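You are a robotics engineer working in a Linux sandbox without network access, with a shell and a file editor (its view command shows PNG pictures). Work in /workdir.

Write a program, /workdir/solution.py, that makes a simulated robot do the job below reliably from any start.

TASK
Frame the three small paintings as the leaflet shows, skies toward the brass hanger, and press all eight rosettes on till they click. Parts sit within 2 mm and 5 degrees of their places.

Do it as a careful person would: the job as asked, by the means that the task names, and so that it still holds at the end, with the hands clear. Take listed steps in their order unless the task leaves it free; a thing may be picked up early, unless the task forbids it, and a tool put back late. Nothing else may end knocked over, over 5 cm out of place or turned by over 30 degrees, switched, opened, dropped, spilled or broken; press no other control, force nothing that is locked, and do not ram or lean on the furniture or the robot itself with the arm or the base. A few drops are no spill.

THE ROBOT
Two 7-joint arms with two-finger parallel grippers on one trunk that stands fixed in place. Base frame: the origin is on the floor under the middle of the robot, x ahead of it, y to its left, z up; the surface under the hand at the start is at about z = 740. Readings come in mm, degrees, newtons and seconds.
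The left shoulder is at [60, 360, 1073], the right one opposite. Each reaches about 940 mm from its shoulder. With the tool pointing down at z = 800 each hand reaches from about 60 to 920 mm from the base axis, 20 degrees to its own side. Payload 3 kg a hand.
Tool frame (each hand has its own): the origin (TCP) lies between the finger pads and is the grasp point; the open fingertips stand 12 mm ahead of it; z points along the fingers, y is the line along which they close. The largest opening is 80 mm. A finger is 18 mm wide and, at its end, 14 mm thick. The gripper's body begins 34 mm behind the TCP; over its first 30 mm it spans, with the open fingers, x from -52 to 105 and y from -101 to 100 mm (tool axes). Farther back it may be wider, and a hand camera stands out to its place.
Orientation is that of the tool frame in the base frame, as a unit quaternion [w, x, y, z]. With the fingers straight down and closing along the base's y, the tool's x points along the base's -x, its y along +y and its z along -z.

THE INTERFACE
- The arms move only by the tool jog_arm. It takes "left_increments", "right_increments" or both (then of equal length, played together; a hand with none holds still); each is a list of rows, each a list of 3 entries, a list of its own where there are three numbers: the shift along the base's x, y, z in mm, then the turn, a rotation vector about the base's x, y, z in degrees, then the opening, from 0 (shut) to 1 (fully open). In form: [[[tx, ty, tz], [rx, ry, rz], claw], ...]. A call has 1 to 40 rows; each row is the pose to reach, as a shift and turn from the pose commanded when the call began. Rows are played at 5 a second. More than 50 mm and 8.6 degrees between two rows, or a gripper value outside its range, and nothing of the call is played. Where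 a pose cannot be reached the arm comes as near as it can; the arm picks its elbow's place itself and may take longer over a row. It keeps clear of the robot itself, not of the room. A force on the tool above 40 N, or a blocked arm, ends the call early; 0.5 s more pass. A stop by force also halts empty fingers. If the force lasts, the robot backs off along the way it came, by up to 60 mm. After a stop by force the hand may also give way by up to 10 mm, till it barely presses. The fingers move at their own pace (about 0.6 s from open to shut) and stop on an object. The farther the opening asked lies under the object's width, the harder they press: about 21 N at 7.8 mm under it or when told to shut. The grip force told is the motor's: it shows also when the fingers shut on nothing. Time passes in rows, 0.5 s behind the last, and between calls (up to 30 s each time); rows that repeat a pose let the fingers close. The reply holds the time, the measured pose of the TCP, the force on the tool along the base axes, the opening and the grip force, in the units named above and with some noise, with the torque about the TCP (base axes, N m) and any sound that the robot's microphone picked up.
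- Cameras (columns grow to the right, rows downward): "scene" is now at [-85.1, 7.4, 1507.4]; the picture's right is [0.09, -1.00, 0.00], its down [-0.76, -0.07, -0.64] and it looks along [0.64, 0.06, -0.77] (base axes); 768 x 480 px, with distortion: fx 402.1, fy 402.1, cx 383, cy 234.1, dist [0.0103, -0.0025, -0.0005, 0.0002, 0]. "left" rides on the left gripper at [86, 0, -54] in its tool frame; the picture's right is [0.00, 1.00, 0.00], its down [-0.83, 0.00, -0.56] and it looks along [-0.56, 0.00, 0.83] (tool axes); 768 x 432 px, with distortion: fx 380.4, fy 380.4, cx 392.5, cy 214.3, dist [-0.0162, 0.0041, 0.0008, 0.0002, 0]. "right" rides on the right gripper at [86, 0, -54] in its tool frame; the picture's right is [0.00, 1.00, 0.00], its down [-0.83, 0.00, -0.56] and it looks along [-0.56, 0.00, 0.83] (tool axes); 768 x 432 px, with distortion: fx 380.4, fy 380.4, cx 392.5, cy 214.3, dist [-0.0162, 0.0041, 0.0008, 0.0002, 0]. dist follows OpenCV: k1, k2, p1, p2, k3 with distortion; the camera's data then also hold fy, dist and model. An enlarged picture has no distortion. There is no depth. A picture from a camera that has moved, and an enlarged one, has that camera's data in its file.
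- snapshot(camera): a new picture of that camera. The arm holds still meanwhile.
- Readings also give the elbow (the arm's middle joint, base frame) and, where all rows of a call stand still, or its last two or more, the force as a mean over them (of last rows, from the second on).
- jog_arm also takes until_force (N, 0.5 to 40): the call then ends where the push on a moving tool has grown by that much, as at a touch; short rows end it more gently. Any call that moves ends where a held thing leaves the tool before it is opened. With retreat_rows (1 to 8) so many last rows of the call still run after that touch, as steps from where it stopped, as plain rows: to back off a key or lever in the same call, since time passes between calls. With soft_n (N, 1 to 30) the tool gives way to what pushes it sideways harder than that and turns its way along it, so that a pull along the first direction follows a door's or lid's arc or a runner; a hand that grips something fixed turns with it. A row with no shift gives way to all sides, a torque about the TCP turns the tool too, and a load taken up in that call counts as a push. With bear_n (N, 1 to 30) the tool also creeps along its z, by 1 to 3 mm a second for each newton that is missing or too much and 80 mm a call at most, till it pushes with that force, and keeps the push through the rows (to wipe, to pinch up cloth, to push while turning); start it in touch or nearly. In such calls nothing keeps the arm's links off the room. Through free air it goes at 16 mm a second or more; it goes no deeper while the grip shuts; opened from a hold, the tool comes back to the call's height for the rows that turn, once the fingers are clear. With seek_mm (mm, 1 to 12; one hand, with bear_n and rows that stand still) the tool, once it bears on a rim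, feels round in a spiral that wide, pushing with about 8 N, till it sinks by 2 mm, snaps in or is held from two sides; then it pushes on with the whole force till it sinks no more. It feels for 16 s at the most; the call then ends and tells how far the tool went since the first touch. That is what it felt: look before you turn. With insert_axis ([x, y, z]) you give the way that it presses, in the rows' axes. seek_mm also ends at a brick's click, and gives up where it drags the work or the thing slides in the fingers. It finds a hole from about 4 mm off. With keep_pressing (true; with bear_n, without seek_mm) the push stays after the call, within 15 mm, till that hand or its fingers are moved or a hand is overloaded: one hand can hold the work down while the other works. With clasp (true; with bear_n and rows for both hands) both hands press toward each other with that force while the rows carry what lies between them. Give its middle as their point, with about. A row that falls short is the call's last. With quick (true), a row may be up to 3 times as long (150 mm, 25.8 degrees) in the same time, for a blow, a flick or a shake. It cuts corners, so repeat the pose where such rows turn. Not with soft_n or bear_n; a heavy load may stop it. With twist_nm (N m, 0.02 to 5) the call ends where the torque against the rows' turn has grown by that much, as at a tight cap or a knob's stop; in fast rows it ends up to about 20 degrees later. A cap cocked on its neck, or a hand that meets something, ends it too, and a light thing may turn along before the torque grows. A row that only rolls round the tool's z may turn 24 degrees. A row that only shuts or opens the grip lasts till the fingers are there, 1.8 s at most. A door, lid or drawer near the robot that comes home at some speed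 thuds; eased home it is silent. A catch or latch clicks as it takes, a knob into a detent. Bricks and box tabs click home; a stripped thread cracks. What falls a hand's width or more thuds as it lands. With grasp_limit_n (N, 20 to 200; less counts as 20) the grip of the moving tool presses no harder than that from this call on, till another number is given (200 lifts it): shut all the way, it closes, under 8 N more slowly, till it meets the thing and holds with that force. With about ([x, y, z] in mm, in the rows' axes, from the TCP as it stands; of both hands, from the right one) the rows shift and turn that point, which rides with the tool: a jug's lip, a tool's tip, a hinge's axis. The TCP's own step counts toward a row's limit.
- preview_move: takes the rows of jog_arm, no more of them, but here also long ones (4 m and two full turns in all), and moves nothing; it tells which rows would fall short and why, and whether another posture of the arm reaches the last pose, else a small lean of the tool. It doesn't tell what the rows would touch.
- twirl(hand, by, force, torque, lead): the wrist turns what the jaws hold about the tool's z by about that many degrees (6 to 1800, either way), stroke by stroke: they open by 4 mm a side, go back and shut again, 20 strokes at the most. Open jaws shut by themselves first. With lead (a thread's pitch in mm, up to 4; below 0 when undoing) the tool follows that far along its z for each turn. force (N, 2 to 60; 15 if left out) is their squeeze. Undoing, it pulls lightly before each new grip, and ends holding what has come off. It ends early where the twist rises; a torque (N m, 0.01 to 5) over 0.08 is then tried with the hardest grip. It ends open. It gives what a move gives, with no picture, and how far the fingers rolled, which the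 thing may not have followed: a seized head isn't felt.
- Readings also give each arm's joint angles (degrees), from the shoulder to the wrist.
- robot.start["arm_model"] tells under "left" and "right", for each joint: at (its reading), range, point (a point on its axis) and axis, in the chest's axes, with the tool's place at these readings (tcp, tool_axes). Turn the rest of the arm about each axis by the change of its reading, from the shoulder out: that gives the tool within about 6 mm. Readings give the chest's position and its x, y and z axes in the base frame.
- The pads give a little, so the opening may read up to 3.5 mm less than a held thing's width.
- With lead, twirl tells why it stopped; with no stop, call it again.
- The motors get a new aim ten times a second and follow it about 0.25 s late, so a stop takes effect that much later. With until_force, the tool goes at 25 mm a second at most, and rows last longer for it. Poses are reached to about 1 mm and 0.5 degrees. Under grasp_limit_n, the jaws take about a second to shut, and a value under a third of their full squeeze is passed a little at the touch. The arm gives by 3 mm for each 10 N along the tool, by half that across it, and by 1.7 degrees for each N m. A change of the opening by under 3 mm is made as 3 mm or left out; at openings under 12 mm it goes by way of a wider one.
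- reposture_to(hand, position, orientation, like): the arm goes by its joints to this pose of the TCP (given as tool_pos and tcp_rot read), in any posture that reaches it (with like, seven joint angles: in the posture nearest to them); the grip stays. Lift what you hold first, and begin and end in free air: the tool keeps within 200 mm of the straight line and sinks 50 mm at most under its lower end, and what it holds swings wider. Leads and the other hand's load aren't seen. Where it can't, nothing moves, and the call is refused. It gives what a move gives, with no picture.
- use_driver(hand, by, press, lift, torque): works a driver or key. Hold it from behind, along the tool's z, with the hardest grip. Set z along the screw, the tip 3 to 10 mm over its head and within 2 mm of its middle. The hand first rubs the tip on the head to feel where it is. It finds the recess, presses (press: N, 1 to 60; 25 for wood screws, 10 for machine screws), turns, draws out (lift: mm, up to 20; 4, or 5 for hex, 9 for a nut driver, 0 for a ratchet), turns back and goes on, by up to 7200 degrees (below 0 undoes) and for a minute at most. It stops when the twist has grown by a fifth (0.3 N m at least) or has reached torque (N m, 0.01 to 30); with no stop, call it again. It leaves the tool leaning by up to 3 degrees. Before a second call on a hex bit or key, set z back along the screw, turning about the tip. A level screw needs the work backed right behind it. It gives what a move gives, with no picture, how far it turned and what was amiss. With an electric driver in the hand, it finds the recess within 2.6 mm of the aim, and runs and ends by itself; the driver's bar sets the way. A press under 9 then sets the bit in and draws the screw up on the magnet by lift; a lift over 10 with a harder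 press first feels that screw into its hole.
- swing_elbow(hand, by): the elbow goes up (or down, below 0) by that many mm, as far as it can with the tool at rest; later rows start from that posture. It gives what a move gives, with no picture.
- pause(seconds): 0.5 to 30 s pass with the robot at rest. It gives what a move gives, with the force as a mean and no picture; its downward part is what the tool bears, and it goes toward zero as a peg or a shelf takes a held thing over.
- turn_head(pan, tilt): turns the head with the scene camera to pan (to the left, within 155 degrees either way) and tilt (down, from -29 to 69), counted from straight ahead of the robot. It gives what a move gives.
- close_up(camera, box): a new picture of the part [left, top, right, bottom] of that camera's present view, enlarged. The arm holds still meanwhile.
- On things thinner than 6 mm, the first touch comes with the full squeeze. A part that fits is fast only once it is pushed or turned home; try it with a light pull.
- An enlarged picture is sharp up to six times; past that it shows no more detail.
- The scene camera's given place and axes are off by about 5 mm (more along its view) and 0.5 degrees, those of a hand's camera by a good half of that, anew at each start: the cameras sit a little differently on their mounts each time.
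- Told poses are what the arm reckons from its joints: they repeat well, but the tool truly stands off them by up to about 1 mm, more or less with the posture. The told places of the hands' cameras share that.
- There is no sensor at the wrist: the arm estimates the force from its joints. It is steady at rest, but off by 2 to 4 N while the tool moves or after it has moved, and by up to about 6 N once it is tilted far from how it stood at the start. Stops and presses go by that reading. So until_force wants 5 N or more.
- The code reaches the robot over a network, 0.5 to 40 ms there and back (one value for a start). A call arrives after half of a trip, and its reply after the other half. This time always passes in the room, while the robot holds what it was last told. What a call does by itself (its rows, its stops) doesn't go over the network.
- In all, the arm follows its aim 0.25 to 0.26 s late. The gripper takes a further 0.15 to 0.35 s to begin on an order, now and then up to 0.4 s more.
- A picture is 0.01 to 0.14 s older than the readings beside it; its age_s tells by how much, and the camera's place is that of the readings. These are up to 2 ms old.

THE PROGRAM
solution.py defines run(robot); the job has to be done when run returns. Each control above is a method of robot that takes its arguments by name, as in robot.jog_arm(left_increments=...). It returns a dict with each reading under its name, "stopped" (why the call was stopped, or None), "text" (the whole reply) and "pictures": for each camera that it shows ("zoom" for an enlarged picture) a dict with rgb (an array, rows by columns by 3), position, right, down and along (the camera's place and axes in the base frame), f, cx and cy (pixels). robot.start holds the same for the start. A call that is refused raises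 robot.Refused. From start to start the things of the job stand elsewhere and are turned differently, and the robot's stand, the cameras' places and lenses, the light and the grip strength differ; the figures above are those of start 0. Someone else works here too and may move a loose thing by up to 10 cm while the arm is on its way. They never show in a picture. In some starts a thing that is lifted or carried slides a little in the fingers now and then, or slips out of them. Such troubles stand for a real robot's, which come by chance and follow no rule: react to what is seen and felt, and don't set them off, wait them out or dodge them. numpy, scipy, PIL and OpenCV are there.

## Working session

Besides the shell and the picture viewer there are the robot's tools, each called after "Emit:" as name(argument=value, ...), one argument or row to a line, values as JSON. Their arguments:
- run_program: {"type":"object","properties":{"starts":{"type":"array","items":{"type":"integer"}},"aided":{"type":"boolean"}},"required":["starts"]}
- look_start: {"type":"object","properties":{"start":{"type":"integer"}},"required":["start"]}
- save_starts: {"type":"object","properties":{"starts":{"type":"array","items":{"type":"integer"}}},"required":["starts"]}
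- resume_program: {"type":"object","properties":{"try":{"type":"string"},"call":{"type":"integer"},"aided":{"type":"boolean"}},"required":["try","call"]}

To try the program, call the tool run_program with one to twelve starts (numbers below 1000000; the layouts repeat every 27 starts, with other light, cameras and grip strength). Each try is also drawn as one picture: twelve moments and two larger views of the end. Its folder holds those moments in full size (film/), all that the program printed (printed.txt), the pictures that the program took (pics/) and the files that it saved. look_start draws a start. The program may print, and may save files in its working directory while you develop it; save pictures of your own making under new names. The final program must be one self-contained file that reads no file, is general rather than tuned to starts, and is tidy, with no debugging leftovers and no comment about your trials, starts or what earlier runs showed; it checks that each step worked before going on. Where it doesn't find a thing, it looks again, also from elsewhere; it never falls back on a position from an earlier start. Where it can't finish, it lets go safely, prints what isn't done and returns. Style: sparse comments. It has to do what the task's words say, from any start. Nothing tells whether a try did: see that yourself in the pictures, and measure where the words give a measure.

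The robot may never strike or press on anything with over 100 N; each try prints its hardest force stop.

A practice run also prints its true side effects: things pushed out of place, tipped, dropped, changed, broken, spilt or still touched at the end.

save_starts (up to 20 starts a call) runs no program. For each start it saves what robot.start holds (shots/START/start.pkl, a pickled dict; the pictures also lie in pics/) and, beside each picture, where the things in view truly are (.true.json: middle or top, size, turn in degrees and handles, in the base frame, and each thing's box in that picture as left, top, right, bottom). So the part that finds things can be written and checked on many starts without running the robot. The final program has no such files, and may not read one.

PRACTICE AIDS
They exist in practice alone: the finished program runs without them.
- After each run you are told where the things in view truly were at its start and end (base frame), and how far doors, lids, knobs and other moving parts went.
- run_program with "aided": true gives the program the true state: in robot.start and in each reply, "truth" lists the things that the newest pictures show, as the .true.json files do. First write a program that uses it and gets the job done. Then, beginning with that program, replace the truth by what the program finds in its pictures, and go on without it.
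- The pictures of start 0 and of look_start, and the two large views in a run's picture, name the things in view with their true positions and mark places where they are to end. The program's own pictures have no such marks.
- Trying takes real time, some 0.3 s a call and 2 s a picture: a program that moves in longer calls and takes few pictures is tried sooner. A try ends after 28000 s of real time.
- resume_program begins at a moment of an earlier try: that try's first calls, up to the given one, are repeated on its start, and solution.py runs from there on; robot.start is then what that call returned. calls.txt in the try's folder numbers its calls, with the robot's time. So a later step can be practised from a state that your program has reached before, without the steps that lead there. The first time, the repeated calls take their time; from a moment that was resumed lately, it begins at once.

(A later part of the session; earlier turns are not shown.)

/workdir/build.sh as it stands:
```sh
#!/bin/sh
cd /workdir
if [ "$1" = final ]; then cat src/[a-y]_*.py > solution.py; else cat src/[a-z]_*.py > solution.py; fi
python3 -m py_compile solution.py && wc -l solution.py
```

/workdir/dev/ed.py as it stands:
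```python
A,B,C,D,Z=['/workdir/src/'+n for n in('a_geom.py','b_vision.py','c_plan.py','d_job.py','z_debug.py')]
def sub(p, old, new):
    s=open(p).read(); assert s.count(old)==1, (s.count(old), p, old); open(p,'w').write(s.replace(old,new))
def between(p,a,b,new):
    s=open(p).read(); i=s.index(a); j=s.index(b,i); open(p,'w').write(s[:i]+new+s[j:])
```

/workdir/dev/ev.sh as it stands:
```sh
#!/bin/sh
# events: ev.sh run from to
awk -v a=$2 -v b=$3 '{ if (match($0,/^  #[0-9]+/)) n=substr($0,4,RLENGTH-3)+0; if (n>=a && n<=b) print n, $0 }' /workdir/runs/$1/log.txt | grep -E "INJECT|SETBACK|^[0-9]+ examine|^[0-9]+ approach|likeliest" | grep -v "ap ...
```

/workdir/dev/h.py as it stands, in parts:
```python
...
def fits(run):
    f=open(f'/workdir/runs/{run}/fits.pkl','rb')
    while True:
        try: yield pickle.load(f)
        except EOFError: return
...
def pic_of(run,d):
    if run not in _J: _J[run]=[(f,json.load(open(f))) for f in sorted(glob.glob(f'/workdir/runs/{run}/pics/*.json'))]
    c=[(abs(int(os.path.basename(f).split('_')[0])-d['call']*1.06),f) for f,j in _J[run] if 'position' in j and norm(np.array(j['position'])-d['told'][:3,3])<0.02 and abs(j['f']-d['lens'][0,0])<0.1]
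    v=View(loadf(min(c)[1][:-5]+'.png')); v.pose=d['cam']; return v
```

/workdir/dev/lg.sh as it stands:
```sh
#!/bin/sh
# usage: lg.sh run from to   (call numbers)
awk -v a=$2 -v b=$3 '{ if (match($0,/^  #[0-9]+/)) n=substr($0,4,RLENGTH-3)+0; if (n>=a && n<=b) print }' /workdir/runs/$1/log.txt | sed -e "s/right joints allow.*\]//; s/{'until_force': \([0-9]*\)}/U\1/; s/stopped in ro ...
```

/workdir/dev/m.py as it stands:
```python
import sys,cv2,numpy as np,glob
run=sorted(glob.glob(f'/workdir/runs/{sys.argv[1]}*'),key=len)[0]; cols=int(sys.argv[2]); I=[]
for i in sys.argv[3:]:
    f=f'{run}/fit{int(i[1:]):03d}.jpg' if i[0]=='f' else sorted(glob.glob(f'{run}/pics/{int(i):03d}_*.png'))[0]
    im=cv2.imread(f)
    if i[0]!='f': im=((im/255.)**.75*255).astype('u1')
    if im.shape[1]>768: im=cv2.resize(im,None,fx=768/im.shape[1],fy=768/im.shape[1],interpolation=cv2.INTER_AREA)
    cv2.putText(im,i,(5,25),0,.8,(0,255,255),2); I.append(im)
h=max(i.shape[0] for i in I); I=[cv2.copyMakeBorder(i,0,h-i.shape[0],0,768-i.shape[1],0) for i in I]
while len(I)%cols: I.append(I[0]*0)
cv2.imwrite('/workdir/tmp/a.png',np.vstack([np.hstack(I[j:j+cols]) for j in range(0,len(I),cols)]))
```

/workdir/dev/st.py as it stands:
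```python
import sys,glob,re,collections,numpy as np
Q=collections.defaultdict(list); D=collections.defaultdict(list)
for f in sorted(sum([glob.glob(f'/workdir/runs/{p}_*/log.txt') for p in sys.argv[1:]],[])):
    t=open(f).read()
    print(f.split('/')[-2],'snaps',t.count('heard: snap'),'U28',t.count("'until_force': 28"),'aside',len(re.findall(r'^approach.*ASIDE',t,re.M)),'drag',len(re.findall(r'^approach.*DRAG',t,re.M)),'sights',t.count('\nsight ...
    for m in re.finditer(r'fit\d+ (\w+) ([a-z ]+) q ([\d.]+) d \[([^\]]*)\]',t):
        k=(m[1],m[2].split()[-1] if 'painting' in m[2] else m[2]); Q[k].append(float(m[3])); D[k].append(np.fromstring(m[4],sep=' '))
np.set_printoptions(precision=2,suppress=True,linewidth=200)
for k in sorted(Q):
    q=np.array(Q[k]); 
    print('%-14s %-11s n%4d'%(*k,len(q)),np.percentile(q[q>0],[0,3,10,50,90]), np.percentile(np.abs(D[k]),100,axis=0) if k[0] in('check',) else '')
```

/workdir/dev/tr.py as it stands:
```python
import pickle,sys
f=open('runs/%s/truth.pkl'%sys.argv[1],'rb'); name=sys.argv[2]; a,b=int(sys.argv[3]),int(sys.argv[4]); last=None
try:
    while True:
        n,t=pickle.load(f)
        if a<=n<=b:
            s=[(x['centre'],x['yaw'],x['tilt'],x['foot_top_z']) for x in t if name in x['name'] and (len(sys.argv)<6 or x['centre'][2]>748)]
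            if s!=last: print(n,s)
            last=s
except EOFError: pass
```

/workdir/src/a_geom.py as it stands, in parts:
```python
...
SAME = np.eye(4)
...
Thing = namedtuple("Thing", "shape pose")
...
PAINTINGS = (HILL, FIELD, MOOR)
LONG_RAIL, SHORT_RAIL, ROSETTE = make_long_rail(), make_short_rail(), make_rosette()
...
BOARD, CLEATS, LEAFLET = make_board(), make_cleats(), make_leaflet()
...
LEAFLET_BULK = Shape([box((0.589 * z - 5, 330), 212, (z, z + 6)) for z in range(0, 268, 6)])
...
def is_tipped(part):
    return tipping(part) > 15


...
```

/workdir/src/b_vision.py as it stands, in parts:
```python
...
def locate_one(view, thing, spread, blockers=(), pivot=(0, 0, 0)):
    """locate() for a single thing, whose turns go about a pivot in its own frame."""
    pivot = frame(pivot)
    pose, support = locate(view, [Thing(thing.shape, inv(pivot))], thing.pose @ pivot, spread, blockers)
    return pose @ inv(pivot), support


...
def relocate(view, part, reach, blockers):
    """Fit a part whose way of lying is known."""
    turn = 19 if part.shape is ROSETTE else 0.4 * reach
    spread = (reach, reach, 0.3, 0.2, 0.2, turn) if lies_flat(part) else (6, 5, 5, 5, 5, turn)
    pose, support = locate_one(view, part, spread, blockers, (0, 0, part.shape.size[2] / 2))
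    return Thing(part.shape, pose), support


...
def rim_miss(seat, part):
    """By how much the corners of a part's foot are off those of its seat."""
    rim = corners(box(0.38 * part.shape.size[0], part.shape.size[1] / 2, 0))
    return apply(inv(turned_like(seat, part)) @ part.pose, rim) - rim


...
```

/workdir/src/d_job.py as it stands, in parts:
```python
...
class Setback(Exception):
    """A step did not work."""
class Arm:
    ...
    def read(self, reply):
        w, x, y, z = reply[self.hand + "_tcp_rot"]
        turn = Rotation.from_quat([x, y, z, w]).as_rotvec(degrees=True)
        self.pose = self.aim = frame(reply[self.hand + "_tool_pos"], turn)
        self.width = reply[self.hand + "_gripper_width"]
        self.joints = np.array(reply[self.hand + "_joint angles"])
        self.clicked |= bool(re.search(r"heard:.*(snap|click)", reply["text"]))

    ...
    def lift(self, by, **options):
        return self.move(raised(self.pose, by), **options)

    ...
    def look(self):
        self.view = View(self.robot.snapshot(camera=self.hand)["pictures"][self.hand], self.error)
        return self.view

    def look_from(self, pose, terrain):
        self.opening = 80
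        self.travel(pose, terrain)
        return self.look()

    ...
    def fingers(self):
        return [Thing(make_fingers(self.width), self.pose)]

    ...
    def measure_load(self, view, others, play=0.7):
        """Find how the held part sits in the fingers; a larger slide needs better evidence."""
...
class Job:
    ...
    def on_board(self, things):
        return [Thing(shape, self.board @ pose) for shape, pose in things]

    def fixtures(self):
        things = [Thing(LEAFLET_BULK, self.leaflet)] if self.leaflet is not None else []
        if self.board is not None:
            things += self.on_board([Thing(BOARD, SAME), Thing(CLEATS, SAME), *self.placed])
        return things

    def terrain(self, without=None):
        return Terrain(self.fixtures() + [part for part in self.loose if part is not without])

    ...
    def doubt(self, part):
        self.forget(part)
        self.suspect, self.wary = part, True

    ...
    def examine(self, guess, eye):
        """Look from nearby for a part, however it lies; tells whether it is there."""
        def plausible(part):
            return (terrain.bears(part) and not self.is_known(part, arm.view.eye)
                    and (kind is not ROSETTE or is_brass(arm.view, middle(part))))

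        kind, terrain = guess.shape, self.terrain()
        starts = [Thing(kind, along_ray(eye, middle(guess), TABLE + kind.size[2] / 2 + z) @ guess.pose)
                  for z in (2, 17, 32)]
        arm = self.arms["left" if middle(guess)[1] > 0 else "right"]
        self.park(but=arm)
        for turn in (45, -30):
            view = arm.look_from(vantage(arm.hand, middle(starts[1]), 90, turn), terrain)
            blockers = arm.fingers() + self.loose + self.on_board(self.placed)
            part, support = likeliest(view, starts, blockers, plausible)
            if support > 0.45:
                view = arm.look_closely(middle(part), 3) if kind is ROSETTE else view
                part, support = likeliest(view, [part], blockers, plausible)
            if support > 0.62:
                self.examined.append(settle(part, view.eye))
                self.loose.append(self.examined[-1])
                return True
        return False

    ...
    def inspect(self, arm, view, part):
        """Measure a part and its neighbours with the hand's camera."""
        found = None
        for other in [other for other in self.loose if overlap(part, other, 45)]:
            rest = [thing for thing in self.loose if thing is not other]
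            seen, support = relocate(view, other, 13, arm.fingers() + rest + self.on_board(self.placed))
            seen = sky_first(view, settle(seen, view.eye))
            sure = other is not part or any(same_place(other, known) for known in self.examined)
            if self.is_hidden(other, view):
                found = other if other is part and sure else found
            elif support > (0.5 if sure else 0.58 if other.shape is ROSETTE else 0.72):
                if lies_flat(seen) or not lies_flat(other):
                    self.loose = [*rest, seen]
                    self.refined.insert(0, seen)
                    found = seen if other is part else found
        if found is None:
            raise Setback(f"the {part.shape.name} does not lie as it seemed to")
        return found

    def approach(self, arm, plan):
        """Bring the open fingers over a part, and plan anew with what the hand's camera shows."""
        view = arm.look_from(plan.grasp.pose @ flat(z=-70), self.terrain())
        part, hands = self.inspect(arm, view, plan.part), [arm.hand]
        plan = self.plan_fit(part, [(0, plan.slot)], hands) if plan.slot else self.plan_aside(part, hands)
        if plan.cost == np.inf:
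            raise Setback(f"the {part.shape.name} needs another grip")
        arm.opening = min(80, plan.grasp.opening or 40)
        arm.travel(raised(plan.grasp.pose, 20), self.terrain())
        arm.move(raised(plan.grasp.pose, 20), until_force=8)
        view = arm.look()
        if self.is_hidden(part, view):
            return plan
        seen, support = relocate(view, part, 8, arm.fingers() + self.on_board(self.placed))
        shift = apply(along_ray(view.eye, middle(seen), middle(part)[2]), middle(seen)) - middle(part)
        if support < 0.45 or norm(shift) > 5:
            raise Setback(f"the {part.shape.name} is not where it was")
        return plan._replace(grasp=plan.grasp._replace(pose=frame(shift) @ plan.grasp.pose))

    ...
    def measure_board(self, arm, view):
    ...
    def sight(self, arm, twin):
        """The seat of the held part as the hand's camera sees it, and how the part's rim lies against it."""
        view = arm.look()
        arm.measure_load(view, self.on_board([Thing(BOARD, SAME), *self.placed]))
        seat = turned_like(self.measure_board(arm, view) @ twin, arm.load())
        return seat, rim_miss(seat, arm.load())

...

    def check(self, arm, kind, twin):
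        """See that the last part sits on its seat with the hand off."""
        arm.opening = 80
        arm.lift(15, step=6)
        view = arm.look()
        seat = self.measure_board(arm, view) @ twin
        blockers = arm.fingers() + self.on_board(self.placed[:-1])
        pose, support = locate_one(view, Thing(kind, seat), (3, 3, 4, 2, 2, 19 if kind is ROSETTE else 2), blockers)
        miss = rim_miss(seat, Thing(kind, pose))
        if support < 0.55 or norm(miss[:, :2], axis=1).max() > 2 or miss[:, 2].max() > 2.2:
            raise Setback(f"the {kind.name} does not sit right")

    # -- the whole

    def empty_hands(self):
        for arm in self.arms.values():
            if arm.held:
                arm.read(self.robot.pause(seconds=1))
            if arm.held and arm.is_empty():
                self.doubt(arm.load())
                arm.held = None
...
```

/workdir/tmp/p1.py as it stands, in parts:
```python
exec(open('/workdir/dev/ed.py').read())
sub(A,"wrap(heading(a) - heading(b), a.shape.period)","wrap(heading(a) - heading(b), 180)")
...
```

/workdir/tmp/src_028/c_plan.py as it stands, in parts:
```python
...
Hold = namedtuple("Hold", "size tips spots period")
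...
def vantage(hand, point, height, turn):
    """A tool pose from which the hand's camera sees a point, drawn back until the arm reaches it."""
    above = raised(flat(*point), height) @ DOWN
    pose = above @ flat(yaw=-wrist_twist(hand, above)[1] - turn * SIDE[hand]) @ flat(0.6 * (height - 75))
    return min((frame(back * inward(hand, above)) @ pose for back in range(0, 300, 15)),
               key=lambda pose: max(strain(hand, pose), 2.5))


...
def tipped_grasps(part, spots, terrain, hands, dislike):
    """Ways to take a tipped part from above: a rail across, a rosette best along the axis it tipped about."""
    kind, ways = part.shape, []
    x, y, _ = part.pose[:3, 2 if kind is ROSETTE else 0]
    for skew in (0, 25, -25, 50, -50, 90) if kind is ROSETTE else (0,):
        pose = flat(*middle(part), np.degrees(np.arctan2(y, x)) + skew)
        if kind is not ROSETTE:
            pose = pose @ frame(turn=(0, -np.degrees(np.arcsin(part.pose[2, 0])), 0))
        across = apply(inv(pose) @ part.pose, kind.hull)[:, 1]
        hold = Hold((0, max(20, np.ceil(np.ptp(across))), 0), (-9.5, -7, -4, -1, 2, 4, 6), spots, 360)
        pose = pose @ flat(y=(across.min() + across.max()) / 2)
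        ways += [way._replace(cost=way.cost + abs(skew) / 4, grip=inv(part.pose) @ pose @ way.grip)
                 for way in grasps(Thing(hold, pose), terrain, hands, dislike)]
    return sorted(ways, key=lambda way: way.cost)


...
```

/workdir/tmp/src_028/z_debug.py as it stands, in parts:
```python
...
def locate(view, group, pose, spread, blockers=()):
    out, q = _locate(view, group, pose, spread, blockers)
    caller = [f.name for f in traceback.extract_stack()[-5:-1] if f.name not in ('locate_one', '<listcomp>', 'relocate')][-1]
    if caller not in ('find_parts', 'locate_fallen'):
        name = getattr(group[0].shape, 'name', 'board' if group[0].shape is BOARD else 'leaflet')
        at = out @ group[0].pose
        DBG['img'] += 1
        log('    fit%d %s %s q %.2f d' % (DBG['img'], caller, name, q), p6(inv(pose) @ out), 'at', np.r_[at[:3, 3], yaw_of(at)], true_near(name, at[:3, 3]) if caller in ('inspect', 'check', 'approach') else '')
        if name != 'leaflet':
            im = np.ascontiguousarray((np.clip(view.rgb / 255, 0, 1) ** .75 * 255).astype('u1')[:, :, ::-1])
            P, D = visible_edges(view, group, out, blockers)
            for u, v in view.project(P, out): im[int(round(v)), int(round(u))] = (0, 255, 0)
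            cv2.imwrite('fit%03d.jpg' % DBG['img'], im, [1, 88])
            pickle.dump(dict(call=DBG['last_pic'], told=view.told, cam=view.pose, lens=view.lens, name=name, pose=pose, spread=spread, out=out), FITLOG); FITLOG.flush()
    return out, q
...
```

```bash
cd /workdir && sh dev/lg.sh 029_start29 98 178 170 | grep -v "calibrate" | cut -c1-190
```

```text
 #98 jog_ r n2 [ 0. 0. -1.] U9 -> [660.8, -95.9, 762.6] w 56.9 F [-0.1, -0.7, 2.8] t 177.9 
 fit51 measure_load moor painting q 0.84 d [ 0.18 0.08 -0.16 0.02 0.05 0.03] at [659.99 -93.97 746.07 -0.02] 
measure_load tool in part [ 0.83 -1.87 16.54 -0.44 0.37 179.91] tip 0 (0.1s)
 fit52 measure_board board q 0.92 d [ 0.12 -0.19 -0.03 0. 0.1 0.01] at [660.19 -18.95 739.97 -0.18] 
sight [ 0.02 -0.02 0.1 0.23 -0.16 0.15] xy 0.14 top 0.30 (0.9s)
 #100 jog_ r n3 [-0.06 -0.35 1.08] -> [660.8, -95.9, 762.5] w 61.7 F [-0.7, -0.7, 1.2] t 179.2 
 #101 jog_ r n3 [ 0. 0. 45.] -> [660.0, -96.6, 808.0] w 61.7 F [-0.5, 1.8, -0.7] t 180.3 
 #102 jog_ r n3 [0. 0. 0.] -> [659.9, -96.5, 807.9] w 0.0 F [-0.7, 1.8, -0.8] t 182.1 
 #103 jog_ r n4 [ 0. 0. 15.] -> [660.0, -95.8, 823.3] w 79.7 F [-0.1, 0.4, -0.7] t 183.4 
 fit53 measure_board board q 0.86 d [-0.06 -0.14 -0.07 -0.04 0.16 -0.04] at [660.13 -19.09 739.93 -0.22] 
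 fit54 check moor painting q 0.79 d [-0.2 -0.07 -0.12 0.03 0.04 0.22] at [659.66 -94.15 745.86 0. ] truth [660.0, -95.0, 750.0] yaw -90.0 tilt 0 z [746.0, 755.0]
 #105 jog_ r n3 [ 0. 0. 36.7] -> [659.7, -96.0, 859.9] w 79.7 F [-0.1, 0.1, -0.4] t 184.7 
 #106 jog_ r n26 [-249.76 -446.77 112.98] -> [410.5, -543.1, 973.0] w 79.7 F [0.1, 0.3, -3.2] t 190.5 
 #107 jog_ r n7 [ -60.5 -106.9 27. ] -> [350.0, -650.3, 999.8] w 79.7 F [-0.1, 0.0, 0.3] t 192.4 
 #108 repo r n1 0 -> [349.9, -650.5, 999.8] w 79.7 F [-1.5, -0.7, 3.1] t 194.3 
survey 15 loose of 15, 0 examined (10.8s)
choose FIT hill painting at [ 875.17 -354.09 744.5 5.96] tip 0 foot 0.0 -> [ 0. 75.] cost 1.2 right tool [ 845.33 -357.21 757.58 5.96] open 74 grip [-30. 17.58 10. ] (0.8
 #111 jog_ r n26 [ 447.54 270.4 -160.45] -> [797.4, -379.8, 840.3] w 79.7 F [-2.1, -1.0, 0.1] t 202.6 
 #112 jog_ r n3 [ 35.84 21.33 -13.78] -> [832.9, -357.9, 825.5] w 79.7 F [-1.1, 1.9, -0.4] t 203.7 
 fit55 inspect hill painting q 0.89 d [ 1.95 -1.18 -0.34 -0.01 0.03 0.2 ] at [ 877.23 -355.06 739.66 6.16] truth [877.0, -354.0, 744.0] yaw -84.0 tilt 0 z [740.0, 749.0]
 #114 jog_ r n5 [ 14.1 -0.41 -47.92] -> [847.5, -358.8, 778.0] w 73.6 F [-0.5, 0.6, -0.3] t 206.1 
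 #115 jog_ r n2 [-0.5 0.49 -0.42] U8 -> [846.7, -358.4, 777.4] w 73.6 F [-0.5, 0.6, 0.0] t 207.0 
 fit56 approach hill painting q 0.89 d [ 0.99 0.34 -0.02 -0.03 0.08 0.05] at [ 877.76 -354.65 739.98 6.21] truth [877.0, -354.0, 744.0] yaw -84.0 tilt 0 z [740.0, 749.0]
approach FIT hill painting at [ 876.82 -355.1 744.5 6.16] tip 0 foot 0.0 -> [ 0. 75.] cost 2.4 right tool [ 847.91 -357.87 757.58 6.16] open 74 grip [-30. 17.58 10. ] (8.
 #117 jog_ r n7 [ 0.91 0.44 -20. ] U7 -> [847.7, -357.8, 757.1] w 73.6 F [-0.6, 0.2, 1.8] t 209.1 
 #118 jog_ r n3 [-0.21 0.07 -0.48] -> [847.7, -357.8, 757.1] w 56.9 F [-0.6, 0.1, 1.8] t 210.7 
 #119 jog_ r n3 [ 0. 0. 12.] -> [847.7, -357.7, 769.2] w 56.9 F [-1.7, -0.1, 0.3] t 211.8 
 fit57 measure_load hill painting q 0.98 d [ 0.32 0.28 0.46 -0. 0.12 -0.24] at [ 877.75 -354.26 751.89 5.97] 
measure_load tool in part [-30.34 -0.28 17.12 0.02 -10.12 0.24] tip 0 (0.2s)
 #121 jog_ r n25 [-217.63 413.59 31.22] -> [629.2, 56.0, 800.2] w 56.9 F [-0.6, 0.8, -1.2] t 217.5 
 #122 jog_ r n2 [ 0.87 -0.11 -28.08] U8 -> [630.9, 55.7, 771.8] w 56.9 F [-2.4, 1.5, -0.6] t 219.4 
 fit58 measure_load hill painting q 0.66 d [-0. 0.02 0.19 0.03 0.09 0.05] at [661.33 55.8 754.99 0.02] 
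 fit59 measure_load hill painting q 0.94 d [-0.29 -0.05 0.03 0.01 2.31 -0.01] at [660.84 55.69 753.65 -0.04] 
measure_load tool in part [-30.55 -0.09 17.1 0.01 -12.43 0.25] tip 0 (0.3s)
 fit60 measure_board board q 0.86 d [-0.35 -1.48 0.31 -0.15 -0.08 -0.1 ] at [659.77 -20.57 740.31 -0.32] 
sight [ 0.65 1.22 7.54 -0.09 2.07 0.28] xy 1.58 top 8.72 (1.1s)
 #124 jog_ r n2 [-0.45 -1.31 0.05] U8 -> [630.3, 54.9, 772.8] w 56.9 F [-1.9, 1.0, -1.5] t 220.5 
 fit61 measure_load hill painting q 0.94 d [ 0.23 0.18 0.22 -0.1 -0.01 0.08] at [661.17 55.01 756.09 -0.09] 
measure_load tool in part [-30.78 -0.28 16.88 0.1 -12.42 0.16] tip 0 (0.2s)
 fit62 measure_board board q 0.87 d [ 0.18 0.36 0.46 -0.15 -0.09 0.03] at [659.96 -20.21 740.46 -0.3 ] 
sight [ 0.85 0.18 9.84 -0.28 -0.23 0.21] xy 1.00 top 10.11 (1.0s)
 #126 jog_ r n2 [-0.08 0.15 -3.08] U8 -> [630.2, 54.9, 769.0] w 56.9 F [-1.4, 1.2, -0.1] t 221.6 
 #127 jog_ r n3 [ 0. 0. -6.] U9 -> [630.1, 54.4, 763.4] w 56.9 F [-2.5, 0.8, 0.6] t 222.7 
 #128 jog_ r n2 [ 0. 0. -1.] U9 -> [630.1, 54.5, 763.2] w 56.9 F [-2.4, 0.7, 2.8] t 223.7 
 fit63 measure_load hill painting q 0.95 d [-0.03 0.08 -0.08 -0.03 0. 0.04] at [660.94 54.52 746.42 -0.49] 
measure_load tool in part [-30.75 -0.37 16.95 0.12 -12.42 0.11] tip 0 (0.1s)
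 fit64 measure_board board q 0.81 d [-0.03 -0.18 0.36 -0.14 -0.11 -0.04] at [659.92 -20.39 740.36 -0.33] 
sight [ 0.6 -0.1 0.24 -0.15 -0.21 -0.16] xy 0.71 top 0.43 (0.9s)
 #130 jog_ r n3 [ 0.57 -0.22 1.11] -> [631.3, 54.6, 763.2] w 61.7 F [-2.2, 0.1, 0.9] t 225.0 
 #131 jog_ r n3 [ 0. 0. 45.] -> [631.1, 54.3, 808.7] w 61.7 F [0.0, 0.8, -1.0] t 226.1 
 #132 jog_ r n3 [0. 0. 0.] -> [631.1, 54.4, 808.6] w 0.0 F [0.0, 0.8, -1.1] t 228.2 
 #133 jog_ r n4 [ 0. 0. 15.] -> [631.2, 53.9, 822.7] w 79.9 F [-0.6, 0.6, -0.4] t 229.6 
 fit65 measure_board board q 0.90 d [ 0.23 -0.77 0.46 -0.08 -0. 0.21] at [660.15 -21.17 740.46 -0.12] 
 fit66 check hill painting q 0.72 d [ 3.02 0.19 -0.45 0.09 1.91 -0.1 ] at [663.32 54.02 745.91 -0.22] truth [661.0, 55.0, 750.0] yaw -90.0 tilt 0 z [746.0, 755.0]
SETBACK the hill painting does not sit right
 #135 jog_ r n3 [ 0. 0. 37.3] -> [630.9, 54.4, 860.0] w 79.9 F [-0.7, 0.7, -1.5] t 230.9 
 #136 jog_ r n26 [-195.07 -489.17 97.22] -> [436.0, -435.0, 957.6] w 79.9 F [-0.2, 1.1, -0.2] t 236.7 
 #137 jog_ r n12 [ -86. -215. 42.4] -> [349.5, -650.0, 999.9] w 79.9 F [-0.2, 0.9, -0.7] t 239.6 
 #138 repo r n1 0 -> [350.3, -650.3, 999.6] w 79.9 F [-1.8, -0.4, 1.3] t 241.2 
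 #141 jog_ l n26 [ 236.58 -475.94 -119.76] -> [586.6, 173.6, 880.2] w 79.9 F [0.0, 0.7, 0.5] t 249.4 
 #142 jog_ l n7 [ 56.66 -113.87 -28.7 ] -> [643.4, 60.2, 850.9] w 79.9 F [0.0, 0.7, 0.7] t 251.3 
 fit67 likeliest #143 q 0.93 hill painting at [660.02 55.65 751.52 -0.68] tip 0 foot 7.5 1.5s
 fit68 likeliest #143 q 0.91 hill painting at [659.9 55.72 751.75 -0.53] tip 0 foot 8.0 0.3s
examine hill painting guess [668. 57. 744.5 0. ] -> hill painting at [659.9 55.72 751.75 -0.53] tip 0 foot 8.0 truth [661.0, 55.0, 750.0] yaw -90.0 tilt 0 z [746.0, 755.0
 #144 jog_ l n2 [0. 0. 9.1] -> [643.3, 60.4, 859.9] w 79.9 F [-0.6, -0.7, -0.2] t 253.4 
 #145 jog_ l n26 [-236.53 475.48 112.98] -> [405.9, 536.2, 974.1] w 79.9 F [-0.2, -1.1, 0.3] t 259.2 
 #146 jog_ l n7 [-55.9 113.8 25.9] -> [350.2, 649.6, 999.9] w 79.9 F [-0.7, 0.3, 0.0] t 261.1 
survey 15 loose of 15, 1 examined (20.2s)
choose SET_ASIDE hill painting at [659.9 55.72 751.75 -0.53] tip 0 foot 8.0 -> [ 505. -125.] cost 1.8 right tool [660.05 58.09 763.48 -0.54] open 67 grip [ 0. 16.2 0. ] (
 #147 jog_ r n26 [ 215.62 491.4 -115.37] -> [565.9, -158.1, 884.7] w 79.9 F [-1.4, -1.0, 0.9] t 267.5 
 #148 jog_ r n12 [ 94.89 215.42 -51.23] -> [660.2, 56.8, 833.1] w 79.9 F [-0.1, 0.5, 1.0] t 270.4 
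 fit69 inspect hill painting q 0.89 d [ 0.9 -1.82 -1.63 -0.87 -0.9 -0.06] at [660.79 53.89 745.59 -0.59] truth [661.0, 55.0, 750.0] yaw -90.0 tilt 0 z [746.0, 755.0]
 #150 jog_ r n5 [ 0.48 -2.89 -45.01] -> [660.6, 53.8, 788.2] w 75.1 F [-0.5, -0.6, -0.9] t 273.2 
 #151 jog_ r n2 [ 0.08 0.11 -0.11] U8 -> [660.6, 53.8, 788.3] w 75.1 F [0.1, -0.7, -1.4] t 274.2 
 fit70 approach hill painting q 0.92 d [0.26 0.07 0.15 0.02 0.06 0.19] at [661.04 53.96 745.74 -0.4 ] truth [661.0, 55.0, 750.0] yaw -90.0 tilt 0 z [746.0, 755.0]
approach SET_ASIDE hill painting at [660.77 53.91 750.09 -0.59] tip 0 foot 5.9 -> [ 505. -124.98] cost 4.0 right tool [661.07 53.98 768.09 -0.59] open 75 grip [-0. 22.5 0
 #153 jog_ r n7 [ 0.4 0.07 -20. ] U7 -> [661.6, 54.0, 768.4] w 75.1 F [-0.1, -0.4, 1.7] t 276.2 
 #154 jog_ r n3 [0.53 0.02 0.31] -> [662.5, 53.7, 769.1] w 0.0 F [-0.9, -1.1, -0.4] t 277.4 
 #155 jog_ r n3 [0. 0. 0.] -> [662.5, 53.6, 769.0] w 74.5 F [-0.9, -1.2, -0.5] t 279.1 
SETBACK the fingers did not close on the hill painting alone
 #156 jog_ r n5 [ 0. 0. 91.] -> [661.7, 53.8, 860.0] w 74.5 F [0.0, 0.4, -1.9] t 280.6 
 #157 jog_ r n26 [-216.46 -488.75 97.22] -> [445.0, -434.3, 957.0] w 79.6 F [0.7, 0.7, 1.0] t 286.8 
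 #158 jog_ r n12 [ -95. -215.7 43. ] -> [350.1, -650.3, 999.3] w 79.6 F [1.1, 0.9, 1.8] t 289.8 
 #161 jog_ l n26 [ 243.99 -477.1 -119.68] -> [594.9, 172.7, 879.4] w 79.9 F [-1.6, 0.4, 0.1] t 298.0 
 #162 jog_ l n7 [ 57.85 -114.71 -27.9 ] -> [652.1, 57.8, 851.8] w 79.9 F [0.2, 1.4, 0.3] t 299.9 
 fit71 likeliest #163 q 0.94 hill painting at [660.43 55.21 750.28 -1.2 ] tip 0 foot 6.3 1.8s
 fit72 likeliest #163 q 0.94 hill painting at [660.37 55.24 750.4 -1.24] tip 0 foot 6.4 0.3s
examine hill painting guess [660.77 53.91 750.09 -0.59] -> hill painting at [660.37 55.24 750.4 -1.24] tip 0 foot 6.4 truth [661.0, 55.0, 750.0] yaw -90.0 tilt 0 z [746.0
 #164 jog_ l n2 [0. 0. 8.2] -> [653.1, 58.3, 860.1] w 79.9 F [-1.0, -0.3, 0.9] t 302.0 
 #165 jog_ l n26 [-244.44 477.18 112.82] -> [408.1, 534.8, 972.4] w 79.9 F [0.2, -0.3, -0.7] t 307.8 
 #166 jog_ l n7 [-58.1 115.2 27.6] -> [349.7, 650.1, 1000.2] w 79.9 F [-0.5, 0.4, -0.8] t 309.7 
survey 15 loose of 15, 1 examined (21.6s)
choose SET_ASIDE hill painting at [660.37 55.24 750.4 -1.24] tip 0 foot 6.4 -> [ 505. -124.99] cost 4.3 right tool [670.33 55.03 768.41 -1.24] open 75 grip [10. 22.5 0.85
 #167 jog_ r n26 [ 222.31 489.81 -111.73] -> [573.1, -160.3, 888.2] w 79.6 F [-0.7, -0.9, -0.8] t 316.6 
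 #168 jog_ r n12 [ 97.12 215.33 -49.79] -> [669.2, 54.4, 837.8] w 79.6 F [-2.0, -1.5, -0.2] t 319.6 
 fit73 inspect hill painting q 0.87 d [ 0.57 -1.38 -0.28 0.39 -0.34 0.67] at [660.93 53.81 745.63 -0.57] truth [661.0, 55.0, 750.0] yaw -90.0 tilt 0 z [746.0, 755.0]
 #170 jog_ r n5 [ 1.57 -0.65 -49.59] -> [671.1, 54.1, 788.8] w 74.5 F [-1.1, 0.6, 1.0] t 322.5 
 #171 jog_ r n2 [-0.33 -0.35 -0.59] U8 -> [671.1, 54.1, 787.7] w 74.5 F [-1.4, 0.5, 1.6] t 323.4 
 fit74 approach hill painting q 0.89 d [-0.42 -0.09 0.77 0.76 0.74 0.48] at [660.44 53.8 746.4 -0.09] truth [661.0, 55.0, 750.0] yaw -90.0 tilt 0 z [746.0, 755.0]
approach SET_ASIDE hill painting at [660.9 53.85 750.13 -0.57] tip 0 foot 6.2 -> [ 505. -124.97] cost 4.2 right tool [670.97 53.65 768.21 -0.57] open 75 grip [10. 22.5 0.
 #173 jog_ r n6 [ 0.2 -0.1 -20. ] U7 -> [671.1, 53.3, 767.7] w 74.5 F [-0.5, 0.4, 1.2] t 325.3 
 #174 jog_ r n3 [ 0.13 -0.35 -0.51] -> [671.1, 53.4, 767.9] w 0.0 F [-0.5, 0.4, 1.1] t 326.5 
 #175 jog_ r n3 [0. 0. 0.] -> [671.1, 53.4, 767.8] w 75.2 F [-0.5, 0.5, 1.1] t 328.2 
SETBACK the fingers did not close on the hill painting alone
 #176 jog_ r n5 [ 0. 0. 92.2] -> [671.6, 53.0, 860.1] w 75.2 F [-0.7, -0.5, -1.1] t 329.7 
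 #177 jog_ r n26 [-223.33 -488.19 97.15] -> [447.8, -435.2, 957.0] w 79.9 F [-0.7, 2.7, -0.2] t 335.7 
 #178 jog_ r n12 [ -97.8 -214.8 43. ] -> [350.6, -649.8, 1000.0] w 79.9 F [0.6, 0.5, 0.5] t 338.6 
```

```bash
cd /workdir && python3 dev/tr.py 029_start29 hill 90 300; sh dev/ev.sh 029_start29 30 330
```

```text
90 [([877.0, -354.0, 744.0], -84.0, 0, [740.0, 749.0])]
118 [([878.0, -354.0, 745.0], -84.0, 0, [740.0, 749.0])]
119 [([878.0, -354.0, 756.0], -84.0, 0, [752.0, 761.0])]
121 [([659.0, 57.0, 786.0], -90.0, 2, [780.0, 793.0])]
122 [([660.0, 56.0, 758.0], -90.0, 2, [752.0, 764.0])]
124 [([661.0, 55.0, 760.0], -90.0, 1, [755.0, 765.0])]
126 [([661.0, 55.0, 756.0], -90.0, 1, [751.0, 761.0])]
127 [([660.0, 55.0, 751.0], -90.0, 0, [746.0, 756.0])]
130 [([661.0, 55.0, 751.0], -90.0, 0, [746.0, 755.0])]
131 [([661.0, 55.0, 750.0], -90.0, 0, [746.0, 755.0])]
194 [([660.0, 55.0, 750.0], -90.0, 0, [746.0, 755.0])]
254 [([661.0, 55.0, 751.0], -90.0, 0, [746.0, 755.0])]
255 [([661.0, 55.0, 763.0], -90.0, 0, [758.0, 768.0])]
257 [([505.0, -124.0, 757.0], 1.0, 0, [752.0, 761.0])]
258 [([505.0, -124.0, 745.0], 0.0, 0, [740.0, 749.0])]
276 [([505.0, -124.0, 757.0], 0.0, 0, [752.0, 761.0])]
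278 [([645.0, 37.0, 765.0], -82.0, 20, [746.0, 785.0])]
299 [([645.0, 37.0, 766.0], -82.0, 19, [746.0, 785.0])]
300 [([644.0, 37.0, 778.0], -82.0, 20, [758.0, 798.0])]
41 SETBACK the field painting slipped out of the fingers
47 fit28 likeliest #48 q 0.8 field painting at [ 511.7 -348.8 744.0 43.2] tip 0 foot -0.2 1.9s
47 fit29 likeliest #48 q 0.8 field painting at [ 511.7 -348.8 744.0 43.2] tip 0 foot -0.2 0.6s
47 examine field painting guess [ 512. -347. 744.5 39. ] -> field painting at [ 511.2 -348.8 744.5 43.2] tip 0 foot 0.0 T [512.0, -349.0, 744.0] yaw -47.0 tilt 0 z [740.0
133 SETBACK the hill painting does not sit right
142 fit67 likeliest #143 q 0.9 hill painting at [660.0 55.6 751.5 -0.6] tip 0 foot 7.5 1.5s
142 fit68 likeliest #143 q 0.9 hill painting at [659.9 55.7 751.7 -0.5] tip 0 foot 8.0 0.3s
142 examine hill painting guess [668. 57. 744.5 0. ] -> hill painting at [659.9 55.7 751.7 -0.5] tip 0 foot 8.0 T [661.0, 55.0, 750.0] yaw -90.0 tilt 0 z [746.0, 755.0] 
151 approach SET_ASIDE hill painting at [660.7 53.9 750.0 -0.5] tip 0 foot 5.9 -> [ 505. -124.9] cost 4.0 right tool [661.0 53.9 768.0 -0.5] open 75 grip [-0. 22.5 0.2] 
155 SETBACK the fingers did not close on the hill painting alone
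162 fit71 likeliest #163 q 0.9 hill painting at [660.4 55.2 750.2 -1.2 ] tip 0 foot 6.3 1.8s
162 fit72 likeliest #163 q 0.9 hill painting at [660.3 55.2 750.4 -1.2] tip 0 foot 6.4 0.3s
162 examine hill painting guess [660.7 53.9 750.0 -0.5] -> hill painting at [660.3 55.2 750.4 -1.2] tip 0 foot 6.4 T [661.0, 55.0, 750.0] yaw -90.0 tilt 0 z [746.0, 755.0
171 approach SET_ASIDE hill painting at [660.9 53.8 750.1 -0.5] tip 0 foot 6.2 -> [ 505. -124.9] cost 4.2 right tool [670.9 53.6 768.2 -0.5] open 75 grip [10. 22.5 0.4] 
175 SETBACK the fingers did not close on the hill painting alone
182 fit75 likeliest #183 q 0.9 hill painting at [660.2 55.4 750.6 -0.7] tip 0 foot 6.4 1.6s
182 fit76 likeliest #183 q 0.9 hill painting at [660.3 55.4 750.5 -0.7] tip 0 foot 6.2 0.7s
182 examine hill painting guess [660.9 53.8 750.1 -0.5] -> hill painting at [660.3 55.4 750.5 -0.7] tip 0 foot 6.2 T [661.0, 55.0, 750.0] yaw -90.0 tilt 0 z [746.0, 755.0
191 approach SET_ASIDE hill painting at [661.1 53.8 749.9 -0.5] tip 0 foot 5.9 -> [ 505. -124.9] cost 4.6 right tool [680.9 53.8 768.0 -0.5] open 75 grip [20. 22.5 0.4] 
195 SETBACK the fingers did not close on the hill painting alone
202 fit79 likeliest #203 q 0.9 hill painting at [659.8 55.4 750.8 -0.2] tip 0 foot 7.0 1.2s
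202 fit80 likeliest #203 q 0.9 hill painting at [659.8 55.4 750.9 -0.2] tip 0 foot 7.2 0.2s
202 examine hill painting guess [661.1 53.8 749.9 -0.5] -> hill painting at [659.8 55.4 750.9 -0.2] tip 0 foot 7.2 T [660.0, 55.0, 750.0] yaw -90.0 tilt 0 z [746.0, 755.0
211 approach SET_ASIDE hill painting at [660.8 54.6 749.7 -0.2] tip 0 foot 5.6 -> [ 505. -124.9] cost 5.0 right tool [691.1 54.5 767.8 -0.2] open 75 grip [30. 22.5 0.3] 
215 SETBACK the fingers did not close on the hill painting alone
222 fit83 likeliest #223 q 0.9 hill painting at [659.4 55.7 751.3 -0.3] tip 0 foot 7.6 0.8s
222 fit84 likeliest #223 q 0.9 hill painting at [659.5 55.6 750.9 -0.4] tip 0 foot 6.9 0.2s
222 examine hill painting guess [660.8 54.6 749.7 -0.2] -> hill painting at [659.5 55.6 750.9 -0.4] tip 0 foot 6.9 T [660.0, 55.0, 750.0] yaw -90.0 tilt 0 z [746.0, 755.0
231 approach SET_ASIDE hill painting at [660.9 54.1 750.0 -0.2] tip 0 foot 5.9 -> [ 505. -124.9] cost 4.2 right tool [650.7 54.7 767.9 -0.2] open 75 grip [-10. 22.5 0.2] 
235 SETBACK the fingers did not close on the hill painting alone
242 fit87 likeliest #243 q 0.9 hill painting at [659.7 55.9 751.2 -0.2] tip 0 foot 7.4 1.3s
242 fit88 likeliest #243 q 0.9 hill painting at [659.7 55.9 751.2 -0.2] tip 0 foot 7.5 0.4s
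242 examine hill painting guess [660.9 54.1 750.0 -0.2] -> hill painting at [659.7 55.9 751.2 -0.2] tip 0 foot 7.5 T [660.0, 55.0, 750.0] yaw -90.0 tilt 0 z [746.0, 755.0
251 approach SET_ASIDE hill painting at [661.2 54.6 750.1 -0.2] tip 0 foot 6.1 -> [ 505. -125.] cost 7.2 right tool [690.2 53.8 763.4 -0.2] open 62 grip [30. 17.5 10. ] 
278 SETBACK the hill painting slipped out of the fingers
287 fit95 likeliest #288 q 0.6 hill painting at [661.8 36.5 754.7 6.5] tip 0 foot 29.7 1.0s
287 fit96 likeliest #288 q 0.7 hill painting at [649.0 35.5 760.5 5.8] tip 0 foot 34.9 0.2s
287 examine hill painting guess [684. 45. 744.5 13. ] -> hill painting at [648. 36.2 762.7 5.8] tip 0 foot 37.1 T [645.0, 37.0, 765.0] yaw -82.0 tilt 20 z [746.0, 785.0] 
296 approach SET_ASIDE hill painting at [644.3 37.5 764.5 6.4] tip 0 foot 35.9 -> [ 505. -125.] cost 1.0 left tool [648.6 38.5 775.6 7.8] open 74 grip [ 0. 16.2 0. ] 
```

```bash
cd /workdir && python3 dev/m.py 029_start29 2 f66 f69 && echo ok
```

```text
ok
```

View /workdir/tmp/a.png

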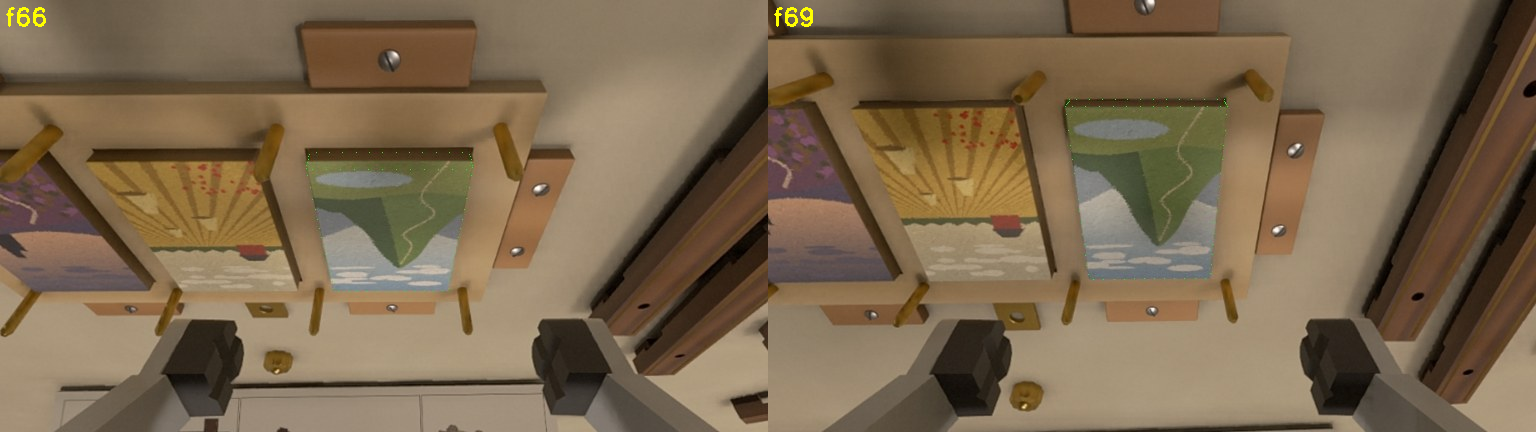

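```bash
cd /workdir && cat > dev/w5.py <<'EOF'
exec(open('/workdir/dev/h.py').read())
import collections
R=collections.defaultdict(list)
for run in sorted(glob.glob('/workdir/runs/02[89]_start*')):
    r=os.path.basename(run)
    board=None
    for d in fits(r):
        if d['name']=='board': board=d['out']
        if tuple(d['spread'][:3])!=(3,3,4) or 'painting' not in d['name']: continue
        kind=[k for k in PAINTINGS if k.name==d['name']][0]
        try: v=pic_of(r,d)
        except ValueError: continue
        for tag,bl in (('none',[]),('board',[Thing(BOARD,board)])):
            pose,q=locate_one(v,Thing(kind,d['pose']),d['spread'],bl)
            m=rim_miss(d['pose'],Thing(kind,pose))
            R[tag].append((q,norm(m[:,:2],axis=1).max(),m[:,2].max()))
for k in R: print(k,len(R[k])); print(np.percentile(R[k],[0,10,50,90,97,100],axis=0))
EOF
timeout 560 python3 dev/w5.py
```

```text
none 46
[[ 0.67  0.16 -0.79]
 [ 0.74  0.35 -0.55]
 [ 0.83  0.67 -0.27]
 [ 0.89  1.18  0.3 ]
 [ 0.92  1.51  0.67]
 [ 0.92  3.09  0.73]]
board 46
[[ 0.76  0.18 -0.76]
 [ 0.82  0.31 -0.49]
 [ 0.87  0.56 -0.24]
 [ 0.9   0.94  0.5 ]
 [ 0.92  1.15  0.76]
 [ 0.92  1.3   0.88]]
```

```bash
cd /workdir && cat > tmp/p2.py <<'EOF'
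exec(open('/workdir/dev/ed.py').read())
sub(D,'''    def fixtures(self):
        things = [Thing(LEAFLET_BULK, self.leaflet)] if self.leaflet is not None else []
        if self.board is not None:
            things += self.on_board([Thing(BOARD, SAME), Thing(CLEATS, SAME), *self.placed])
        return things
''','''    def assembly(self):
        return self.on_board([Thing(BOARD, SAME), *self.placed])

    def fixtures(self):
        things = [Thing(LEAFLET_BULK, self.leaflet)] if self.leaflet is not None else []
        if self.board is not None:
            things += [Thing(CLEATS, self.board), *self.assembly()]
        return things
''')
sub(D,"blockers = arm.fingers() + self.loose + self.on_board(self.placed)","blockers = arm.fingers() + self.loose + self.assembly()")
sub(D,"arm.fingers() + rest + self.on_board(self.placed))","arm.fingers() + rest + self.assembly())")
sub(D,"relocate(view, part, 8, arm.fingers() + self.on_board(self.placed))","relocate(view, part, 8, arm.fingers() + self.assembly())")
sub(D,"arm.measure_load(view, self.on_board([Thing(BOARD, SAME), *self.placed]))","arm.measure_load(view, self.assembly())")
between(D,"    def check(self, arm, kind, twin):","    # -- the whole",'''    def looks_seated(self, arm, view, kind, twin):
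        seat = self.measure_board(arm, view) @ twin
        spread = (3, 3, 4, 2, 2, 19 if kind is ROSETTE else 2)
        pose, support = locate_one(view, Thing(kind, seat), spread, arm.fingers() + self.assembly()[:-1])
        miss = rim_miss(seat, Thing(kind, pose))
        return support > 0.55 and norm(miss[:, :2], axis=1).max() < 2 and miss[:, 2].max() < 2.2

    def check(self, arm, kind, twin):
        """See that the last part sits on its seat with the hand off; two more looks settle a doubt."""
        arm.opening = 80
        arm.lift(15, step=6)
        if not self.looks_seated(arm, arm.look(), kind, twin):
            for turn in (45, -30):
                view = arm.look_from(vantage(arm.hand, (self.board @ twin)[:3, 3], 90, turn), self.terrain())
                if not self.looks_seated(arm, view, kind, twin):
                    raise Setback(f"the {kind.name} does not sit right")

''')
sub(C,'''        hold = Hold((0, max(20, np.ceil(np.ptp(across))), 0), (-9.5, -7, -4, -1, 2, 4, 6), spots, 360)
''','''        hold = Hold((0, max(20, np.ceil(np.ptp(across))), 0), tips, spots, 360)
''')
sub(C,'''    x, y, _ = part.pose[:3, 2 if kind is ROSETTE else 0]
''','''    tips = [tip for tip in (-9.5, -7, -4, -1, 2, 4, 6) if is_tipped(part) or tip < kind.size[2] / 4]
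    x, y, _ = part.pose[:3, 2 if kind is ROSETTE else 0]
''')
sub(Z,"if caller in ('inspect', 'check', 'approach')","if caller in ('inspect', 'looks_seated', 'approach')")
EOF
python3 tmp/p2.py && sed -i "s/k\[0\] in('check',)/k[0] in('check','looks_seated')/" dev/st.py && ./build.sh && grep -n "on_board(self.placed)" src/d_job.py; cat exp/base.py exp/e21.py
```

```text
1814 solution.py
222:                   for other in self.loose + self.on_board(self.placed))
502:            arm.measure_load(arm.look(), self.on_board(self.placed), play=2)

def resumed(robot, board, leaflet, errors, nplaced):
    robot.start['pictures'] = robot.snapshot(camera='scene')['pictures']
    job = Job(robot)
    job.board = flat(*board); job.leaflet = job.board @ flat(*leaflet)
    for a, e in zip(job.arms.values(), errors): a.error = frame(e[:3], e[3:])
    job.slots = [Thing(kind, flat(0, y, 6)) for kind, y in zip(PAINTINGS, (75, 0, -75))]
    job.slots += [Thing(LONG_RAIL, flat(x, 0, 9, 90)) for x in (50, -50)]
    job.slots += [Thing(SHORT_RAIL, flat(0, y, 9)) for _, y in PINS[::2]]
    job.slots += [Thing(ROSETTE, flat(x, y, 27)) for x, y in PINS]
    job.placed = job.slots[:nplaced]
    view = job.table_view()
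    seen, q = locate(view, [Thing(BOARD, SAME), *job.placed], job.board, (25, 25, 15, .5, .5, 2))
    _, job.scene_error = calibrate([(view, seen)], job.board, (0.01,) * 3, (4, 4, 9, 0.5, 0.5, 0.5))
    return job

def take(job, kind):
    part = min((p for p in job.loose if p.shape is kind and lies_flat(p)), key=lambda p: norm(middle(p)[:2] - (520, 0)))
    plan = job.plan_aside(part)
    arm = job.arms[plan.grasp.hand]
    plan = job.approach(arm, plan); job.pick(arm, plan); job.forget(plan.part)
    return arm

def tidy(job, n=8):
    acts = []
    for k in range(n):
        try:
            job.empty_hands(); job.survey()
            if all(lies_flat(p) for p in job.loose) and not job.missing():
                break
            survey, job.survey = job.survey, lambda: None
            acts.append('%d' % max(tipping(p) for p in job.loose) if not job.missing() else 'missing')
            try:
                if job.missing(): continue
                plan = job.choose()
                if plan.act == 'fit': acts.append('noplan'); break
                acts.append(plan.act)
                job.step()
            finally: job.survey = survey
        except Setback as e:
            log('SETBACK', e); acts.append('!')
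    else: acts.append('GAVE UP')
    log('TIDY', acts); print(DBG['n'], ' '.join(acts))
    return acts

class Dropper:
    """Opens the jaws in mid-carry now and then."""
    def __init__(s, robot, p): s.r = robot; s.start = robot.start; s.Refused = robot.Refused; s.p = p; s.job = None; s.armed = False
    def __getattr__(s, name): return getattr(s.r, name)
    def jog_arm(s, **kw):
        h = 'left' if 'left_increments' in kw else 'right'
        arm, rows = s.job.arms[h], kw[h + '_increments']
        if s.armed and arm.held and len(kw) == 1 and len(rows) >= 5:
            s.armed = False
            k = int(s.rng.integers(1, len(rows) + 1)) if s.rng.random() < .5 else len(rows) - int(s.rng.integers(1, 5))
            w = min(1, (arm.width + 14) / 80)
            rows = rows[:k] + [[r[0], r[1], w] for r in (rows[k:] + rows[-1:] * 3)[:3]]
            r = s.r.jog_arm(**{h + '_increments': rows})
            s.r.jog_arm(**{h + '_increments': [[[0, 0, 25], [0, 0, 0], w]] * 2})
            log('INJECTED DROP', arm.held.shape.name, r[h + '_tool_pos'])
            return s.r.jog_arm(**{h + '_increments': [[[0, 0, 0], [0, 0, 0], 0]] * 4})
        return s.r.jog_arm(**kw)

def experiment(robot):
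    robot = Dropper(robot, 0.5)
    job = robot.job = Job(robot)
    robot.rng = np.random.default_rng(int(robot.start['left_tool_pos'][0] * 10))
    pick = job.pick
    last = [-1]
    def picked(arm, plan):
        pick(arm, plan)
        if plan.act == 'fit' and last[0] != len(job.placed):
            last[0] = len(job.placed)
            robot.armed = robot.rng.random() < robot.p
    job.pick = picked
    t0 = time.time()
    job.work(); job.report()
    log('END %.0fs calls %d' % (time.time() - t0, DBG['n']))
```

```bash
cd /workdir && sed -i 's/arm.measure_load(arm.look(), self.on_board(self.placed), play=2)/arm.measure_load(arm.look(), self.assembly(), play=2)/' src/d_job.py && ./build.sh && python3 dev/st.py 029 | head -8
```

```text
1814 solution.py
029_start27 snaps 8 U28 7 aside 2 drag 0 sights 49 heard {'snap'} END 875s calls 592
029_start28 snaps 8 U28 7 aside 2 drag 0 sights 50 heard {'snap'} END 881s calls 598
029_start29 snaps 8 U28 8 aside 8 drag 0 sights 50 heard {'snap'} END 1186s calls 824
029_start30 snaps 8 U28 8 aside 2 drag 0 sights 41 heard {'snap'} END 903s calls 588
029_start39 snaps 8 U28 8 aside 2 drag 0 sights 43 heard {'snap'} END 924s calls 607
029_start40 snaps 8 U28 7 aside 2 drag 4 sights 54 heard {'snap'} END 1071s calls 720
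029_start49 snaps 8 U28 7 aside 2 drag 2 sights 51 heard {'snap'} END 987s calls 651
029_start98 snaps 8 U28 8 aside 2 drag 1 sights 51 heard {'snap'} END 946s calls 640
```

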